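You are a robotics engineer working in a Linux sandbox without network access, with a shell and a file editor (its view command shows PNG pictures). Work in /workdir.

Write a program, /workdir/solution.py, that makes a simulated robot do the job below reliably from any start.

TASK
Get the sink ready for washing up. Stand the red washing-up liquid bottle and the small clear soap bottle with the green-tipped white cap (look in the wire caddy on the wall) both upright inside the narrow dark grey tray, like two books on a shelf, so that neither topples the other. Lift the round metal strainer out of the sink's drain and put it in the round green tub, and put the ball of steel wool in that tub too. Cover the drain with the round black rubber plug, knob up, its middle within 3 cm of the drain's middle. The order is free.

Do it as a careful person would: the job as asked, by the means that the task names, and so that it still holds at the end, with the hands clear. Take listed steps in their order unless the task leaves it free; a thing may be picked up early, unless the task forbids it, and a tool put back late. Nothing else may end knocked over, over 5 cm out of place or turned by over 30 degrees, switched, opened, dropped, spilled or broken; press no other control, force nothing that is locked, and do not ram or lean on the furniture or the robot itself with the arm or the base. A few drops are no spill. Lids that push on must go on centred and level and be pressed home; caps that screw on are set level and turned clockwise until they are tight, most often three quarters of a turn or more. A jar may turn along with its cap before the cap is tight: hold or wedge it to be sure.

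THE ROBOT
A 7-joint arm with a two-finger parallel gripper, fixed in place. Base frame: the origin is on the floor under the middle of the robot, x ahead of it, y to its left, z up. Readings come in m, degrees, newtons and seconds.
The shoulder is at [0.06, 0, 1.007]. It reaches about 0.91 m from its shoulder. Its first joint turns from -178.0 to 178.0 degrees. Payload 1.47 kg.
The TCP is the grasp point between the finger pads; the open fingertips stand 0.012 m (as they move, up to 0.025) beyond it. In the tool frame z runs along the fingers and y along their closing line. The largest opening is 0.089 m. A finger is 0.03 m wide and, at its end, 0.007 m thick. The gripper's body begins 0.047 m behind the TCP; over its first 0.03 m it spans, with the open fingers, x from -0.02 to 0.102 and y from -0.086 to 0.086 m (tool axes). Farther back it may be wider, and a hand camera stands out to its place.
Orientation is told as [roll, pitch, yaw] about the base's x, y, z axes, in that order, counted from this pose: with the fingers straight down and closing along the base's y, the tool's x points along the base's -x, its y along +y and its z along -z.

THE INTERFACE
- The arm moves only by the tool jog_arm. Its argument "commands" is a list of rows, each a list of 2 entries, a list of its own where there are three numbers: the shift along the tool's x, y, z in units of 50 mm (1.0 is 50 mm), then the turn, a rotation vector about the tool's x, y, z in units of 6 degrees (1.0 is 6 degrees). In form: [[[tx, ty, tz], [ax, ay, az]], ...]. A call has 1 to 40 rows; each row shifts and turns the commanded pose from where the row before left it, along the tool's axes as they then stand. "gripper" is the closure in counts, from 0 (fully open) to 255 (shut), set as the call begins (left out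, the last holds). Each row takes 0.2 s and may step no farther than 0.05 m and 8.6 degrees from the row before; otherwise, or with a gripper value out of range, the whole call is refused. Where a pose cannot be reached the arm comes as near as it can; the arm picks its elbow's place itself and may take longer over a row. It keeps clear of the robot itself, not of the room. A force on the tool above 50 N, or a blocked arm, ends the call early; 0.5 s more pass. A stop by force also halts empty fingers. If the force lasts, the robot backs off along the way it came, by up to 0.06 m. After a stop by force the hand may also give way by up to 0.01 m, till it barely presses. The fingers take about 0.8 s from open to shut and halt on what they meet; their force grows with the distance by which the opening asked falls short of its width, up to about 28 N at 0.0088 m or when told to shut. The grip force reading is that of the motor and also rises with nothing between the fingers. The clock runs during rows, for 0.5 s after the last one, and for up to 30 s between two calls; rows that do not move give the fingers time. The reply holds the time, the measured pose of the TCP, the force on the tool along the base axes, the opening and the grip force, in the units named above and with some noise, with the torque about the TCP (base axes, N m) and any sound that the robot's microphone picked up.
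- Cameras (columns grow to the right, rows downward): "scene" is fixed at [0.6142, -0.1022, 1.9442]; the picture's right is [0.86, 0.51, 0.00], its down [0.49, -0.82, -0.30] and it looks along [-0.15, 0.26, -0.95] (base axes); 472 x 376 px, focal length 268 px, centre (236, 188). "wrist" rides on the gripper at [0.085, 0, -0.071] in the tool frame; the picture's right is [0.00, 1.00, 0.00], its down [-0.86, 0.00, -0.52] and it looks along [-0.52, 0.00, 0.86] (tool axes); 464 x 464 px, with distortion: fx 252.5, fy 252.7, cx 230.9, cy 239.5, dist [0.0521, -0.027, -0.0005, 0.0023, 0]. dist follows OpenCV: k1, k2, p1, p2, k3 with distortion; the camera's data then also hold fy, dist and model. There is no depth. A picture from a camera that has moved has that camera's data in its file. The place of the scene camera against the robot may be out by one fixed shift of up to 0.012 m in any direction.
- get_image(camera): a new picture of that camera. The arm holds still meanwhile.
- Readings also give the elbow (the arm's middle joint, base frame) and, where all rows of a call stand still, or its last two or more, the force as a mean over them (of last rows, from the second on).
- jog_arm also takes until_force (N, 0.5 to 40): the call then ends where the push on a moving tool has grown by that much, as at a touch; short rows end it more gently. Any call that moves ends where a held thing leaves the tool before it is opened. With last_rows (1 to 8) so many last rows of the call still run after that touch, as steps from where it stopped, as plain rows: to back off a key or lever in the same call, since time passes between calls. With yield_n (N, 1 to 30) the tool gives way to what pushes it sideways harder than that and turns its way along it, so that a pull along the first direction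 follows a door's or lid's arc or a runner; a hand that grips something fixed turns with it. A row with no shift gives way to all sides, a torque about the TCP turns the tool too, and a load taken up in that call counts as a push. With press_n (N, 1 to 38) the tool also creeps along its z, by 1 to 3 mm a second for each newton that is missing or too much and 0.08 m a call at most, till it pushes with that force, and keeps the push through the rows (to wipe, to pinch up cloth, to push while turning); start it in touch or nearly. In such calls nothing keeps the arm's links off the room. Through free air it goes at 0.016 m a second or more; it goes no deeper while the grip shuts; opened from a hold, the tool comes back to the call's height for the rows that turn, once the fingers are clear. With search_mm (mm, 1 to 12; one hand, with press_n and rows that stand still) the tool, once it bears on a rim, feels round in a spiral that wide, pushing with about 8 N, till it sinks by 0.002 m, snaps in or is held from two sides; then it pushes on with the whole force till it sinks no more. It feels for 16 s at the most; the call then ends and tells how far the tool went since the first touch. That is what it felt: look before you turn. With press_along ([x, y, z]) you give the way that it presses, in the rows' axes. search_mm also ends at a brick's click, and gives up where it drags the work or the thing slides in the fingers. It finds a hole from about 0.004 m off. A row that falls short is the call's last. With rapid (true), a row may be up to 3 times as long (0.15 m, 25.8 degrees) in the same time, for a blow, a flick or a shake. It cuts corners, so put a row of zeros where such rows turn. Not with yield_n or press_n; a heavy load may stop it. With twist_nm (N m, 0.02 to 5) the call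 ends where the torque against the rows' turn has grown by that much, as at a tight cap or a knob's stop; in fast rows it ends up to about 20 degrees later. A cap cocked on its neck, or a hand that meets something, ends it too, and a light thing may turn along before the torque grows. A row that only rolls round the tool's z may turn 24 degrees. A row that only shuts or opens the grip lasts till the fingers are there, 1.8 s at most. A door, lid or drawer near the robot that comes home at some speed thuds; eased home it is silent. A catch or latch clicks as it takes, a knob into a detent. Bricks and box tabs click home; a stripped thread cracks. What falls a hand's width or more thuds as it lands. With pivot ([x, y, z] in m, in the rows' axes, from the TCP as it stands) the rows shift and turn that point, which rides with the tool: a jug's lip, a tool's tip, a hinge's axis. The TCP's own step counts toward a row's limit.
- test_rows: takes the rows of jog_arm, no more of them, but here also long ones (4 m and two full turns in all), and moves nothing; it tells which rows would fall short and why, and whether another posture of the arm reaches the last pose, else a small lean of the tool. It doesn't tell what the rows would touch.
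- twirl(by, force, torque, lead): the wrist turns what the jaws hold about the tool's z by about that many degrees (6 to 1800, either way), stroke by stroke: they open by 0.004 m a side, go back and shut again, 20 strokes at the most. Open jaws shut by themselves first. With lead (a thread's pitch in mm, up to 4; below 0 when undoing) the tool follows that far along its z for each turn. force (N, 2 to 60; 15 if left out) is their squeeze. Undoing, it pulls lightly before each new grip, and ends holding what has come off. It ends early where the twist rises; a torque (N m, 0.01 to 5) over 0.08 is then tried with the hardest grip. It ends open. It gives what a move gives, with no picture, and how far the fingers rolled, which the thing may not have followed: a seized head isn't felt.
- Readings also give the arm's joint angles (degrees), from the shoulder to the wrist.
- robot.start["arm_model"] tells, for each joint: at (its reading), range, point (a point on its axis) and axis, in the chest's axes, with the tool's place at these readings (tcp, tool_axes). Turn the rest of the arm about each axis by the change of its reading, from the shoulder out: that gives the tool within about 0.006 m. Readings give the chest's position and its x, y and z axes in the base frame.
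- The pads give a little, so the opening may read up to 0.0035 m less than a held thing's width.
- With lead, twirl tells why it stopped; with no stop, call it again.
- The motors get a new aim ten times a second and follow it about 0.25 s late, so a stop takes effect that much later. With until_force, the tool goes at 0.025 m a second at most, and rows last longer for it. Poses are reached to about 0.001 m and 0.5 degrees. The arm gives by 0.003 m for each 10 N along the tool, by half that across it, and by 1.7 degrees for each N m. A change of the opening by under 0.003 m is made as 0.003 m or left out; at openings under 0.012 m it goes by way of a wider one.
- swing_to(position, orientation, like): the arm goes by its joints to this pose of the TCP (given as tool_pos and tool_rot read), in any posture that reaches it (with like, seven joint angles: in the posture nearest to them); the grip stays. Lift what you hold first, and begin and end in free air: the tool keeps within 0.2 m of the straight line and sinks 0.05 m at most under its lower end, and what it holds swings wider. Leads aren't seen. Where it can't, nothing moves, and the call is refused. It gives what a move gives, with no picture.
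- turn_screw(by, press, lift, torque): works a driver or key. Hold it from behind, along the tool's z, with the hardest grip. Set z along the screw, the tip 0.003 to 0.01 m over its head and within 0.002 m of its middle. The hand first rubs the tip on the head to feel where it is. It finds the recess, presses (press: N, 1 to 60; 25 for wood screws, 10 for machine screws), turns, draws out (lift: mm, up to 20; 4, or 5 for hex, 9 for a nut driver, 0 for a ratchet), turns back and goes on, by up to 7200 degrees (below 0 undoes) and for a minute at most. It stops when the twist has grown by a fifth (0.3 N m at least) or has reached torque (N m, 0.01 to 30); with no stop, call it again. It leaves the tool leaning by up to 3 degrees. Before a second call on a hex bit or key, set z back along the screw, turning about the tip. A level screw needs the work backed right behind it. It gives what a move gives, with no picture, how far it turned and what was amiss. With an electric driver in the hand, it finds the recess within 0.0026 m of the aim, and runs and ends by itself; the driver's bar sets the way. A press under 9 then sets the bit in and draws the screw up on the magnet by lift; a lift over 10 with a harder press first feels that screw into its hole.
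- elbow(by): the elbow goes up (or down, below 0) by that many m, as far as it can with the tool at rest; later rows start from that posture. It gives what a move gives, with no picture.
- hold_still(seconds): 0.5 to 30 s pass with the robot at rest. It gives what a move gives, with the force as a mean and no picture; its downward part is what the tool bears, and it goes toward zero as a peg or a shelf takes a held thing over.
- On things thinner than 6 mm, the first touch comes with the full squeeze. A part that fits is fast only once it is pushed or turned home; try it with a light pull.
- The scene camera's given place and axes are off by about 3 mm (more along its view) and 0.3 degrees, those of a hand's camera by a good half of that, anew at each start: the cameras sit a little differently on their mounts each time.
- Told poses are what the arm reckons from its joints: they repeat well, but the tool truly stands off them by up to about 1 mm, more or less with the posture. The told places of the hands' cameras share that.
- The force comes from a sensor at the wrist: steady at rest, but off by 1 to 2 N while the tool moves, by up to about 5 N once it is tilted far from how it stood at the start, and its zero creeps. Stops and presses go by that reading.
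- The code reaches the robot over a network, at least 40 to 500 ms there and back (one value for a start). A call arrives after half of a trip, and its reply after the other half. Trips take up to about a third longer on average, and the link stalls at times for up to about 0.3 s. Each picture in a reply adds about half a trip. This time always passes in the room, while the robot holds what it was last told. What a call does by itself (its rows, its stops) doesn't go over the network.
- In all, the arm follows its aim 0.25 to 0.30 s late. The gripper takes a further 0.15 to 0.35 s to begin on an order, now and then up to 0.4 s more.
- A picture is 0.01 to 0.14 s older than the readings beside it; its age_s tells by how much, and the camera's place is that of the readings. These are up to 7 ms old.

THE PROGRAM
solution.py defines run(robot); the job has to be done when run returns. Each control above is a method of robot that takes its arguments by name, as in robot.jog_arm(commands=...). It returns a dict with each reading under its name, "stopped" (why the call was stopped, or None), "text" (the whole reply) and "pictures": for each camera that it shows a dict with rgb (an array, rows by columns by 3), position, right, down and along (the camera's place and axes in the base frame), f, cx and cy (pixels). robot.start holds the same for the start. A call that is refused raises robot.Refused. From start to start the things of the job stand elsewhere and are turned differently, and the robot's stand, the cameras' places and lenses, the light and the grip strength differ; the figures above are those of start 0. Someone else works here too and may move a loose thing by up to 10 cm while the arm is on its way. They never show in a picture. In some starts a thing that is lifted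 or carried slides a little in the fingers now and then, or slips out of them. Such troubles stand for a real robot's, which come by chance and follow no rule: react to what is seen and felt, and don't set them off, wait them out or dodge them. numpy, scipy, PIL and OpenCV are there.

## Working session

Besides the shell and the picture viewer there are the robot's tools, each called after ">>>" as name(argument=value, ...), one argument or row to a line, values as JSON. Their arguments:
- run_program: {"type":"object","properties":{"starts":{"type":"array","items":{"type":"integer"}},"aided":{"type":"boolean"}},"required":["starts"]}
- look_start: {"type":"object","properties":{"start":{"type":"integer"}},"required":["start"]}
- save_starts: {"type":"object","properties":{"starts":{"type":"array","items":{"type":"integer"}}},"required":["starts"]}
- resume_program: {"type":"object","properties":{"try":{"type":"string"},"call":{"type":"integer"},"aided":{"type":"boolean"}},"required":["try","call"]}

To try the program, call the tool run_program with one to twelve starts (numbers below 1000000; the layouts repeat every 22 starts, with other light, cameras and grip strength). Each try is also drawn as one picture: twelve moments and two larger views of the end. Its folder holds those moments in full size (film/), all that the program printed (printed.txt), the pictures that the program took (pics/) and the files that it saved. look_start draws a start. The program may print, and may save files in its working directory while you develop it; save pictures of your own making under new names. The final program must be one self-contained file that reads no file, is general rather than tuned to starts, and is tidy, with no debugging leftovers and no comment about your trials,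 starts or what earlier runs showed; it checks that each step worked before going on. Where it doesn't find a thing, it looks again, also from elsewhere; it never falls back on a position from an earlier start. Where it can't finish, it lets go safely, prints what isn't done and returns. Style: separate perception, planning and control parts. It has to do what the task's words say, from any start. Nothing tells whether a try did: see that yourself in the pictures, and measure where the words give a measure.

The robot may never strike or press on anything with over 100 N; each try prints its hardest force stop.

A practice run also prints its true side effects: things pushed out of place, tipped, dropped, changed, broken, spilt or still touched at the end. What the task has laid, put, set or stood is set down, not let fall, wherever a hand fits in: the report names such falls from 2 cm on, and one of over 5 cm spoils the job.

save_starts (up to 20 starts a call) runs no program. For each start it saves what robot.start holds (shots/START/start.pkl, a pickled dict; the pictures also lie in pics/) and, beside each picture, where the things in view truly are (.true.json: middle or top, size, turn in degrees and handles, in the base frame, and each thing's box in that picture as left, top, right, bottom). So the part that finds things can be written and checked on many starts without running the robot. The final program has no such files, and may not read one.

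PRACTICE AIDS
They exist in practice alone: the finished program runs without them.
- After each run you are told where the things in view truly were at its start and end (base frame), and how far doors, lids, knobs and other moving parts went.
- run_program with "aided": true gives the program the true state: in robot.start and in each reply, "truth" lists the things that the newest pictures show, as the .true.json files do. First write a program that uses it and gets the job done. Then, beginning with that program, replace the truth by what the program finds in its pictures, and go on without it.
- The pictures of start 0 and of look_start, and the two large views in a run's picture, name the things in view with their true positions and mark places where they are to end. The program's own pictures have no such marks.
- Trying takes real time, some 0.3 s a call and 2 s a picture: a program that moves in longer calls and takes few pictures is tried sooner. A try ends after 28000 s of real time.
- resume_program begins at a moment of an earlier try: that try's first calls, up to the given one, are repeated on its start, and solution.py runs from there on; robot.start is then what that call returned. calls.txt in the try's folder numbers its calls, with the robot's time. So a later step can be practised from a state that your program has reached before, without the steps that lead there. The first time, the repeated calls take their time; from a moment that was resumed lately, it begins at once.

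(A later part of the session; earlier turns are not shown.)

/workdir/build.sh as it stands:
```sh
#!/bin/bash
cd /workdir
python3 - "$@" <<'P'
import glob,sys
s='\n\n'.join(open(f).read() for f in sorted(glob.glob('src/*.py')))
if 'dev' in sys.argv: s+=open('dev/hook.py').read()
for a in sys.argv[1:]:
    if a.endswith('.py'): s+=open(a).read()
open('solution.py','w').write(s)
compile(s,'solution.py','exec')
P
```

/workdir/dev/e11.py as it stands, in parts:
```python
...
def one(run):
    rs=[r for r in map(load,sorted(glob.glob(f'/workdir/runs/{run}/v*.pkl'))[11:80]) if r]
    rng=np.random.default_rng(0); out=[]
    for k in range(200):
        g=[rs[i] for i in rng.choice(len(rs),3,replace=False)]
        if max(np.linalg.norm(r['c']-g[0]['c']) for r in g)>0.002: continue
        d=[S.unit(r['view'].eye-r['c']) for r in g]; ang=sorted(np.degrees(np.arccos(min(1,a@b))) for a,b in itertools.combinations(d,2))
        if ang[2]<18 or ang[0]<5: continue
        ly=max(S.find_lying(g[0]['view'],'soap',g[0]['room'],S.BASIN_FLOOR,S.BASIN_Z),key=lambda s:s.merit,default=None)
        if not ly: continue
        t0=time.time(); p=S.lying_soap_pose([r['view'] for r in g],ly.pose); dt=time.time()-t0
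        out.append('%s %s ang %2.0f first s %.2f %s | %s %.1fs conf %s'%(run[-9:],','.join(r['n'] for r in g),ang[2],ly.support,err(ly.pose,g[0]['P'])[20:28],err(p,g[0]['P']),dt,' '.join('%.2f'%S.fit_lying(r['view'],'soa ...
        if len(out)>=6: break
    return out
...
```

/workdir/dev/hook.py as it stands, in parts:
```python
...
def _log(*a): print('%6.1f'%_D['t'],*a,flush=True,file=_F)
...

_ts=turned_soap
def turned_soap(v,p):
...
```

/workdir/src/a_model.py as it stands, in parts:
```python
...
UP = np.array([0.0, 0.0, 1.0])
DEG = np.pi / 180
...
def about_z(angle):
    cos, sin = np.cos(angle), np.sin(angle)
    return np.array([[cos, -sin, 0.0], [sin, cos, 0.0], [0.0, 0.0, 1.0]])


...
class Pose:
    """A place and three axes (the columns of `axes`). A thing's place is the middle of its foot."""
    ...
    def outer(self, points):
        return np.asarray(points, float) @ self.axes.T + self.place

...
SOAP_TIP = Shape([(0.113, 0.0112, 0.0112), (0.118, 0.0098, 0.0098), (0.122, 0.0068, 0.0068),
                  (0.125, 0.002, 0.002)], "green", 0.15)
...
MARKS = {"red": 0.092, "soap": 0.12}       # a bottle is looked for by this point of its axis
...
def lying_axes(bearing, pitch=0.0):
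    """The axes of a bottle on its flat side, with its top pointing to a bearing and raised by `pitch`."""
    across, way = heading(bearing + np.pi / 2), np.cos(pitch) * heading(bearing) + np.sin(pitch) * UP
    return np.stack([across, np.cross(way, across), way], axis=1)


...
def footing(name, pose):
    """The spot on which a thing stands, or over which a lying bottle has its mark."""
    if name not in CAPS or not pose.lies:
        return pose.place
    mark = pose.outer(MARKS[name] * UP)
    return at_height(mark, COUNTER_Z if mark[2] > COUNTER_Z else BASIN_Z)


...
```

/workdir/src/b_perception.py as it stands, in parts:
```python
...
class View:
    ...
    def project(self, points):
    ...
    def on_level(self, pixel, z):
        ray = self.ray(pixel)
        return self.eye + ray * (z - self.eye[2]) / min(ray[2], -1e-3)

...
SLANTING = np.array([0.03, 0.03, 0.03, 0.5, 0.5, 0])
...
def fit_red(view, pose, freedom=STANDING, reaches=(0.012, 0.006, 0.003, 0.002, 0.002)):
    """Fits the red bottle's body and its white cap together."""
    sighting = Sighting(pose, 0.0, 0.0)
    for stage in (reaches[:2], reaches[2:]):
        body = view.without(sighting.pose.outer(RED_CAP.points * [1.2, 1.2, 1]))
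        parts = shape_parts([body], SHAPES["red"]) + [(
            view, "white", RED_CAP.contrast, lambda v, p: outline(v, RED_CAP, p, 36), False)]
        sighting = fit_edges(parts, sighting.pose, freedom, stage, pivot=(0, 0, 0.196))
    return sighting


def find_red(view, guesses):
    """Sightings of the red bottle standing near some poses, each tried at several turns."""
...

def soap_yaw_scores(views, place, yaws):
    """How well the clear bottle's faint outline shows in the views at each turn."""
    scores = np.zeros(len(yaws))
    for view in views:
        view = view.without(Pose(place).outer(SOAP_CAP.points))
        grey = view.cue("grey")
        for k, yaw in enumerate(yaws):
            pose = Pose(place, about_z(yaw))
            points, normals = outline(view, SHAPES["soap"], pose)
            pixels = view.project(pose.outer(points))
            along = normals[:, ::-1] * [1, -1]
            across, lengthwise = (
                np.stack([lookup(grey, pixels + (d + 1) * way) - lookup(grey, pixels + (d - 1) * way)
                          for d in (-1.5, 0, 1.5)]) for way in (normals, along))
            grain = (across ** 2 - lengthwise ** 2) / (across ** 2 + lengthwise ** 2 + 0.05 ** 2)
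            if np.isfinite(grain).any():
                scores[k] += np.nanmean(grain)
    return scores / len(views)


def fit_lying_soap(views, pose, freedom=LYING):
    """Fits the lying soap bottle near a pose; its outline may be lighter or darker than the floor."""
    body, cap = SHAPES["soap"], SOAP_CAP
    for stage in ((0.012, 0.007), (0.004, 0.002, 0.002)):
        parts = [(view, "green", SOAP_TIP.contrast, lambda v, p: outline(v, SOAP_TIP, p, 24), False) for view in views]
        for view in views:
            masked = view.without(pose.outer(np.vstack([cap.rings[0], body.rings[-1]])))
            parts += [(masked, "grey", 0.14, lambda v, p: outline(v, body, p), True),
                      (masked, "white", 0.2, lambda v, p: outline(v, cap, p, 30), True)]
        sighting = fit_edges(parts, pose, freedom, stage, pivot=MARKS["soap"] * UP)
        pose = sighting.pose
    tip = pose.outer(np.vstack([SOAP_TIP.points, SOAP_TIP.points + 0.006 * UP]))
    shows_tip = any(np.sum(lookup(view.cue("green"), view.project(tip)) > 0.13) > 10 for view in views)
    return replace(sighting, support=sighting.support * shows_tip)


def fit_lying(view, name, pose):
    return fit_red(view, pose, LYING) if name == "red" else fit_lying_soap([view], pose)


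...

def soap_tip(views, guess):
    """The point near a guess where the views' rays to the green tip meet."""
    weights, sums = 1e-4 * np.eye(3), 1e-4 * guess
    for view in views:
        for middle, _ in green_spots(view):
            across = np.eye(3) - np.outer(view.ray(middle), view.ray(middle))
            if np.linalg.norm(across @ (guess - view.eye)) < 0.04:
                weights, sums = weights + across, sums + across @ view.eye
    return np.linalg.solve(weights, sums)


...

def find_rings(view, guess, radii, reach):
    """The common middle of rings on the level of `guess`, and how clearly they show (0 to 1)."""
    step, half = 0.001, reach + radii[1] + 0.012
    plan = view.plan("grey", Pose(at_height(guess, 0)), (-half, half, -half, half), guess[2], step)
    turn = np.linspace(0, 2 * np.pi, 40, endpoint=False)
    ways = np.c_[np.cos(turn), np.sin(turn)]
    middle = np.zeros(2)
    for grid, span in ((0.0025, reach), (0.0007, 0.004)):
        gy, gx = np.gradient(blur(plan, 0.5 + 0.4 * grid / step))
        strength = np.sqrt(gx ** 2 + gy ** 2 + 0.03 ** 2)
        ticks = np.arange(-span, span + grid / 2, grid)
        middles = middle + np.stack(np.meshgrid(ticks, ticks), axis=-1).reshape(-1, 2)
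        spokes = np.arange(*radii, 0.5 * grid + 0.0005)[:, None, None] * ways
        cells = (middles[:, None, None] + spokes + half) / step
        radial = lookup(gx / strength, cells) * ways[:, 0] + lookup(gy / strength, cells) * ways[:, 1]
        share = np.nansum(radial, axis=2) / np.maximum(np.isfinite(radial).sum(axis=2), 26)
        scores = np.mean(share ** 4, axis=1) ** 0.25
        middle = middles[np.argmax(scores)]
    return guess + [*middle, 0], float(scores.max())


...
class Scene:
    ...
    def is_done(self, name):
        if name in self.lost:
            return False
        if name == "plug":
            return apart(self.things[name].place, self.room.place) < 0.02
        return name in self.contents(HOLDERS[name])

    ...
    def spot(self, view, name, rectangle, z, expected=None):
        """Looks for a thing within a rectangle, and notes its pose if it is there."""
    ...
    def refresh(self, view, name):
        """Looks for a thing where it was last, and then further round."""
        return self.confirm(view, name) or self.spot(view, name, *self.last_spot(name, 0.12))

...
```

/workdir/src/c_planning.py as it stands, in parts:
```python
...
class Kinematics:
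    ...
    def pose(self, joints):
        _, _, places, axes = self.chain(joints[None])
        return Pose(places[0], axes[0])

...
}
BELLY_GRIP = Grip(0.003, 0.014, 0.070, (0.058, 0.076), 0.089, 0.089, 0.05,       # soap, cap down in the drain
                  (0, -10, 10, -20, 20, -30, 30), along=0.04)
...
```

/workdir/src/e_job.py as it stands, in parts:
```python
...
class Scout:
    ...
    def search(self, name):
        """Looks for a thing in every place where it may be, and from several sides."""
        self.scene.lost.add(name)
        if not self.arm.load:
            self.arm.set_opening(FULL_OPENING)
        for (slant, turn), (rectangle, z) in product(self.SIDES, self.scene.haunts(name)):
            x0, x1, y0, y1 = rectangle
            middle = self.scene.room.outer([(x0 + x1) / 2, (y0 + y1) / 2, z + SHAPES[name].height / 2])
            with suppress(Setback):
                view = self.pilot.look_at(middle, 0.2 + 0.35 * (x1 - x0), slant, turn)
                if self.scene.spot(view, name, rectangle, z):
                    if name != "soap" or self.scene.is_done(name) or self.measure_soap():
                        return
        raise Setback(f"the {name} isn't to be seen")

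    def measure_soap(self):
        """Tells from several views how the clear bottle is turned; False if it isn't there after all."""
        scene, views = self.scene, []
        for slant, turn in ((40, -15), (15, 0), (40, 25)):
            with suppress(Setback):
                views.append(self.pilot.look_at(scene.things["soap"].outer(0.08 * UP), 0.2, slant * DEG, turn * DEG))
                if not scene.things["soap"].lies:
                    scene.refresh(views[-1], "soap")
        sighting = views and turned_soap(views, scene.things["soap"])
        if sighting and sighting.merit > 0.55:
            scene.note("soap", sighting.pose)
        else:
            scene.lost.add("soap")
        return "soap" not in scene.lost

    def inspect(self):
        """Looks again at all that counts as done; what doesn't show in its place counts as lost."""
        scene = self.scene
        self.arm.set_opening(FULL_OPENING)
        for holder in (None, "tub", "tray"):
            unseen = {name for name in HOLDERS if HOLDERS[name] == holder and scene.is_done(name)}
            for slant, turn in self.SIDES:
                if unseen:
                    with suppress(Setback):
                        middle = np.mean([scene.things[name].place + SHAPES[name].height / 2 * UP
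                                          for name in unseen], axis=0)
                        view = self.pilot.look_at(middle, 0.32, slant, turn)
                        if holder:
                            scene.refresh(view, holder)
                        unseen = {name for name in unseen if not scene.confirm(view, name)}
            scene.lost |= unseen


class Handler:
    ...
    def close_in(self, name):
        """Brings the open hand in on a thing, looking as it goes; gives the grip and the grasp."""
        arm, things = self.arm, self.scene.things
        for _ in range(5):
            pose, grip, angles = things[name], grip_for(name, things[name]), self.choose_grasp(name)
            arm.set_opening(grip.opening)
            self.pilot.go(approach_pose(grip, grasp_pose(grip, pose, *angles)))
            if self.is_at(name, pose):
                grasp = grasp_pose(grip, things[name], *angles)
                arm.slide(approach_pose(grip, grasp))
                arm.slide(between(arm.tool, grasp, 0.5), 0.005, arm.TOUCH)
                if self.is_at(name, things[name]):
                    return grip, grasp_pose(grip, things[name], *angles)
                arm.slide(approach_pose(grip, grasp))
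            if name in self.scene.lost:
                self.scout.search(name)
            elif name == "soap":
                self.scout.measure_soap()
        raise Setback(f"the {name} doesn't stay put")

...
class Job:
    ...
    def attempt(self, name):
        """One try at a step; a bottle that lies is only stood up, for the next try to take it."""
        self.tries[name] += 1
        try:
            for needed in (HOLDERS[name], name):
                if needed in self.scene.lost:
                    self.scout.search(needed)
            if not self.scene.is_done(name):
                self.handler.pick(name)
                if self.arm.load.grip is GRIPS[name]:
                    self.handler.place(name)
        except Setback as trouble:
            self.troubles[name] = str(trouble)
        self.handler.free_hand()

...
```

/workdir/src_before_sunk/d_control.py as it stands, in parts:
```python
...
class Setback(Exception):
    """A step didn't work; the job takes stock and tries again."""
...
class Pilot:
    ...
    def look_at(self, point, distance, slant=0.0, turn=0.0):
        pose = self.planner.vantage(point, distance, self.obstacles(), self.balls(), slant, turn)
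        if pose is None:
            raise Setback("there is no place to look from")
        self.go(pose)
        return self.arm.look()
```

View /workdir/view/a.png

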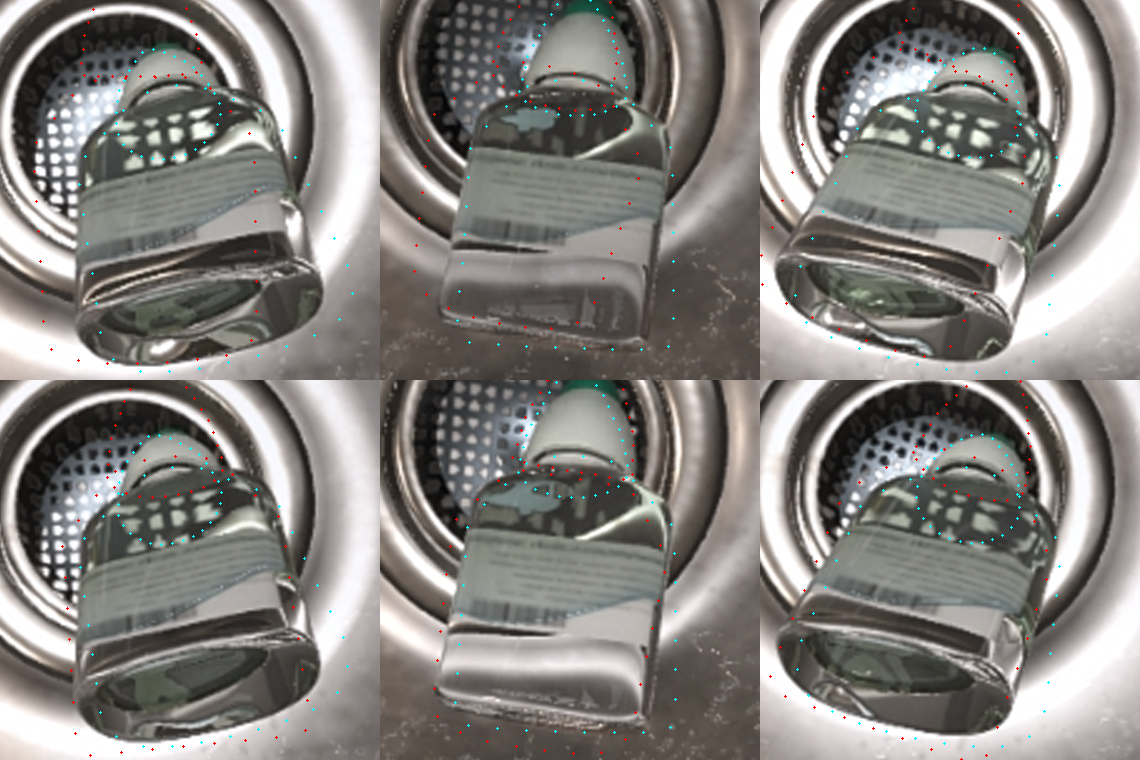

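```bash
cd /workdir && python3 - <<'E'
p='src/b_perception.py'; s=open(p).read()
old=s[s.index('def soap_tip('):s.index('def find_rings(')]
new='''def slanting_soap(views, pose):
    """The sighting, from several views, of the soap bottle that the first view shows lying at a pose.

    Either of its ends may dip, as into the drain.
    """
    pixel, floor = views[0].project(pose.outer(MARKS["soap"] * UP)), footing("soap", pose)[2]
    sightings = []
    for bearing, pitch in product(np.arange(0, 360, 15) * DEG, np.radians([-35, -12, 5, 35])):
        tip, axes = views[0].on_level(pixel, floor + 0.013 + 0.07 * np.sin(pitch)), lying_axes(bearing, pitch)
        sightings.append(fit_lying_soap(views, Pose(tip - MARKS["soap"] * axes[:, 2], axes), SLANTING))
    return max(sightings, key=lambda sighting: sighting.merit)


'''
s=s.replace(old,new)
old=s[s.index('    tip = pose.outer(np.vstack([SOAP_TIP.points'):s.index('def fit_lying(view')]
s=s.replace(old,'    return sighting\n\n\n')
old=s[s.index('def soap_yaw_scores('):s.index('def fit_lying_soap(')]
new='''def soap_yaw(views, place):
    """The turn at which the standing soap bottle's faint outline shows best in the views."""
    yaws = np.arange(0, 180, 4) * DEG
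'''+old[old.index('    scores = np.zeros'):].replace('    return scores / len(views)','    return yaws[np.argmax(scores)]')
s=s.replace(old,new)
open(p,'w').write(s)

p='src/c_planning.py'; s=open(p).read()
s=s.replace("0.070, (0.058, 0.076), 0.089","0.070, (0.036, 0.076), 0.089")
open(p,'w').write(s)

p='src/e_job.py'; s=open(p).read()
old=s[s.index('                if self.scene.spot(view, name, rectangle, z):'):s.index('    def inspect(self):')]
new='''                if self.scene.spot(view, name, rectangle, z):
                    if name != "soap" or self.scene.is_done(name) or self.measure_soap(view):
                        return
        raise Setback(f"the {name} isn't to be seen")

    def measure_soap(self, first):
        """Tells from further views how the clear bottle is turned; False if it isn't there after all."""
        things, views = self.scene.things, []
        for slant, turn in ((40, -15), (15, 0), (40, 25)):
            with suppress(Setback):
                views.append(self.pilot.look_at(things["soap"].outer(0.08 * UP), 0.2, slant * DEG, turn * DEG))
                if not things["soap"].lies:
                    self.scene.refresh(views[-1], "soap")
        if not things["soap"].lies:
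            place = things["soap"].place
            things["soap"] = Pose(place, about_z(soap_yaw(views or [first], place)))
        elif (sighting := slanting_soap([first, *views], things["soap"])).merit > 0.55:
            things["soap"] = sighting.pose
        else:
            self.scene.lost.add("soap")
        return "soap" not in self.scene.lost

'''
s=s.replace(old,new)
s=s.replace('''            if name in self.scene.lost:
                self.scout.search(name)
            elif name == "soap":
                self.scout.measure_soap()''','''            if name in self.scene.lost or name == "soap":
                self.scout.search(name)''')
s=s.replace('''                if needed in self.scene.lost:
''','''                if needed in self.scene.lost or (needed == "soap" and self.tries[name] > 1):
''')
open(p,'w').write(s)
p='dev/hook.py'; s=open(p).read()
s=s[:s.index('_ts=turned_soap')]+'''_ts=slanting_soap
def slanting_soap(v,p):
    s=_ts(v,p); _log('    turned sup %.2f vis %.2f'%(s.support,s.visible))
    return s
'''
open(p,'w').write(s)
E
sed -i 's/p=S.lying_soap_pose(\[r\[.view.\] for r in g\],ly.pose); dt/sg=S.slanting_soap([r["view"] for r in g],ly.pose); p=sg.pose; dt/; s/%s %.1fs conf %s/%s %.1fs sup %.2f conf %s/; s/err(p,g\[0\]\[.P.\]),dt,/err(p,g[0]["P"]),dt,sg.support,/; s/if len(out)>=6/if len(out)>=5/; s/rng.choice(len(rs),3,/rng.choice(len(rs),4,/; s/ or ang\[0\]<5//' dev/e11.py
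cd dev && OMP_NUM_THREADS=1 OPENBLAS_NUM_THREADS=1 python3 e11.py 019_start0 018_start0 018_start1 018_start2 019_start2 019_start13 019_start1 012_start28 | cut -c1-140
```

```text
19_start0 032,048,066,052 ang 24 first s 0.41 yaw  -14 | ac   2 al   4 z  -7 yaw  -11 pit   4 4.8s sup 0.63 conf 0.69 0.69 0.55 0.66
19_start0 018,066,024,057 ang 30 first s 0.54 yaw   -1 | ac   2 al   3 z  -3 yaw   -8 pit  -3 4.8s sup 0.62 conf 0.74 0.52 0.68 0.62
19_start0 048,058,073,038 ang 26 first s 0.58 yaw   -8 | ac   3 al   1 z  -4 yaw   -8 pit   0 4.8s sup 0.64 conf 0.72 0.59 0.71 0.62
19_start0 048,058,051,037 ang 19 first s 0.58 yaw   -8 | ac   3 al   2 z  -2 yaw   -8 pit   2 4.7s sup 0.62 conf 0.65 0.59 0.66 0.62
19_start0 064,047,076,052 ang 24 first s 0.52 yaw   -7 | ac   2 al   3 z  -6 yaw   -8 pit   1 4.8s sup 0.63 conf 0.63 0.65 0.64 0.71
18_start0 034,049,068,056 ang 32 first s 0.60 yaw   -1 | ac   0 al  -1 z  -2 yaw   -4 pit   1 4.8s sup 0.78 conf 0.81 0.77 0.86 0.73
18_start0 018,066,058,042 ang 32 first s 0.56 yaw    7 | ac   0 al  -0 z  -2 yaw   -4 pit   0 4.8s sup 0.77 conf 0.73 0.77 0.78 0.81
18_start0 049,060,053,038 ang 39 first s 0.54 yaw   -2 | ac   0 al  -1 z  -3 yaw   -4 pit   1 4.8s sup 0.77 conf 0.80 0.71 0.77 0.79
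18_start0 034,063,070,032 ang 31 first s 0.60 yaw   -1 | ac   0 al  -1 z  -2 yaw   -4 pit   0 4.7s sup 0.78 conf 0.80 0.84 0.74 0.76
18_start0 042,067,040,068 ang 32 first s 0.61 yaw   -3 | ac   0 al  -1 z  -2 yaw   -4 pit   1 4.8s sup 0.78 conf 0.79 0.81 0.81 0.84
18_start1 050,069,042,047 ang 49 first s 0.54 yaw   -0 | ac  -0 al   5 z  -1 yaw   -1 pit   3 4.9s sup 0.74 conf 0.81 0.63 0.76 0.78
18_start1 070,068,051,047 ang 19 first s 0.75 yaw   -1 | ac  -0 al   2 z  -2 yaw   -1 pit   2 4.8s sup 0.79 conf 0.86 0.73 0.84 0.80
18_start1 051,076,069,047 ang 44 first s 0.60 yaw   -0 | ac  -0 al   5 z  -0 yaw   -1 pit   4 4.7s sup 0.75 conf 0.81 0.81 0.63 0.79
18_start1 028,036,039,027 ang 50 first s 0.50 yaw   -1 | ac   1 al   3 z  -1 yaw   -1 pit   1 4.8s sup 0.75 conf 0.83 0.81 0.70 0.67
18_start1 044,075,069,045 ang 48 first s 0.61 yaw    4 | ac  -0 al   4 z  -1 yaw   -1 pit   3 5.1s sup 0.76 conf 0.79 0.74 0.65 0.77
18_start2 040,050,044,030 ang 44 first s 0.66 yaw   -2 | ac   1 al  -3 z   1 yaw   -4 pit  -2 4.8s sup 0.69 conf 0.78 0.79 0.76 0.82
18_start2 026,052,060,023 ang 45 first s 0.55 yaw   -3 | ac   2 al  -0 z   3 yaw   -5 pit  -2 4.8s sup 0.65 conf 0.74 0.83 0.74 0.77
18_start2 015,059,050,016 ang 41 first s 0.43 yaw   -2 | ac   1 al   1 z   3 yaw   -4 pit  -1 4.8s sup 0.65 conf 0.64 0.78 0.78 0.85
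18_start2 068,045,066,030 ang 44 first s 0.69 yaw   -2 | ac   1 al  -3 z   1 yaw   -4 pit  -2 4.8s sup 0.71 conf 0.69 0.82 0.73 0.84
18_start2 035,033,052,039 ang 44 first s 0.64 yaw   -3 | ac   1 al  -2 z   2 yaw   -4 pit  -3 4.9s sup 0.74 conf 0.81 0.80 0.80 0.78
19_start2 014,021,018,017 ang 39 first s 0.66 yaw   -3 | ac  -3 al   3 z   4 yaw    4 pit  -1 5.2s sup 0.72 conf 0.75 0.86 0.82 0.86
19_start2 018,019,017,021 ang 40 first s 0.61 yaw   -3 | ac  -3 al   3 z   3 yaw    4 pit  -1 4.9s sup 0.74 conf 0.85 0.75 0.86 0.87
19_start2 014,022,019,021 ang 40 first s 0.66 yaw   -3 | ac  -3 al   3 z   4 yaw    4 pit  -1 4.9s sup 0.70 conf 0.79 0.76 0.74 0.89
19_start2 019,016,022,017 ang 41 first s 0.59 yaw   -3 | ac  -4 al  -0 z   5 yaw    3 pit  -4 4.8s sup 0.68 conf 0.71 0.72 0.84 0.86
19_start2 019,013,022,021 ang 42 first s 0.59 yaw   -3 | ac  -4 al  -0 z   5 yaw    3 pit  -4 4.9s sup 0.68 conf 0.71 0.68 0.84 0.82
9_start13 019,022,020,021 ang 31 first s 0.70 yaw    2 | ac  -2 al   1 z   5 yaw   -0 pit  -4 5.2s sup 0.72 conf 0.72 0.72 0.67 0.76
9_start13 018,022,021,023 ang 44 first s 0.70 yaw   10 | ac  -2 al   1 z   4 yaw   -0 pit  -2 5.0s sup 0.69 conf 0.70 0.65 0.77 0.68
9_start13 021,020,023,022 ang 44 first s 0.82 yaw    2 | ac  -2 al   1 z   4 yaw   -1 pit  -2 5.0s sup 0.68 conf 0.75 0.75 0.59 0.64
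9_start13 018,020,021,023 ang 31 first s 0.70 yaw   10 | ac  -2 al   1 z   6 yaw   -1 pit  -4 4.9s sup 0.70 conf 0.71 0.69 0.75 0.70
9_start13 021,019,022,020 ang 31 first s 0.82 yaw    2 | ac  -2 al   1 z   5 yaw   -1 pit  -4 4.8s sup 0.71 conf 0.77 0.73 0.70 0.70
19_start1 019,023,021,022 ang 32 first s 0.77 yaw  176 | ac   1 al   7 z   6 yaw  179 pit  -5 5.0s sup 0.76 conf 0.71 0.77 0.65 0.86
19_start1 018,023,022,024 ang 41 first s 0.70 yaw  174 | ac   1 al   7 z   6 yaw  179 pit  -5 4.9s sup 0.74 conf 0.71 0.80 0.88 0.76
19_start1 022,021,024,023 ang 41 first s 0.72 yaw  179 | ac   1 al   7 z   6 yaw  179 pit  -5 4.8s sup 0.75 conf 0.87 0.64 0.75 0.79
19_start1 022,019,023,021 ang 32 first s 0.72 yaw  179 | ac  -2 al   7 z   7 yaw  177 pit  -6 4.8s sup 0.75 conf 0.84 0.77 0.77 0.75
19_start1 024,018,022,023 ang 41 first s 0.56 yaw  168 | ac   3 al   7 z  -2 yaw -180 pit   2 4.8s sup 0.73 conf 0.69 0.68 0.84 0.71
2_start28 058,069,048,053 ang 34 first s 0.81 yaw    1 | ac  -0 al   5 z   4 yaw    0 pit   0 4.8s sup 0.75 conf 0.83 0.78 0.76 0.76
2_start28 032,053,076,058 ang 36 first s 0.67 yaw   -2 | ac  -0 al   5 z   4 yaw    0 pit   0 4.6s sup 0.74 conf 0.76 0.76 0.77 0.83
2_start28 037,069,032,064 ang 34 first s 0.76 yaw   -2 | ac   0 al   4 z   4 yaw   -2 pit  -2 4.6s sup 0.78 conf 0.80 0.80 0.69 0.75
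2_start28 069,042,060,074 ang 39 first s 0.76 yaw   -1 | ac  -0 al   5 z   3 yaw    0 pit   1 4.7s sup 0.80 conf 0.78 0.82 0.83 0.83
2_start28 069,012,044,026 ang 39 first s 0.76 yaw   -1 | ac  -0 al   5 z   3 yaw    0 pit   1 4.6s sup 0.80 conf 0.78 0.77 0.82 0.81
```

```bash
cd /workdir && cat > dev/drop_plan.txt <<'E'
{0:('soap',2,0.7),14:('strainer',1,1.0),15:('strainer',3,0.6),16:('strainer',4,0.5),17:('plug',2,0.5),18:('plug',3,0.5),19:('wool',2,0.4),20:('wool',2,0.8),21:('plug',2,0.9),22:('soap',4,0.8)}
E
./build.sh dev dev/x_drop.py
```

```text
(no output)
```

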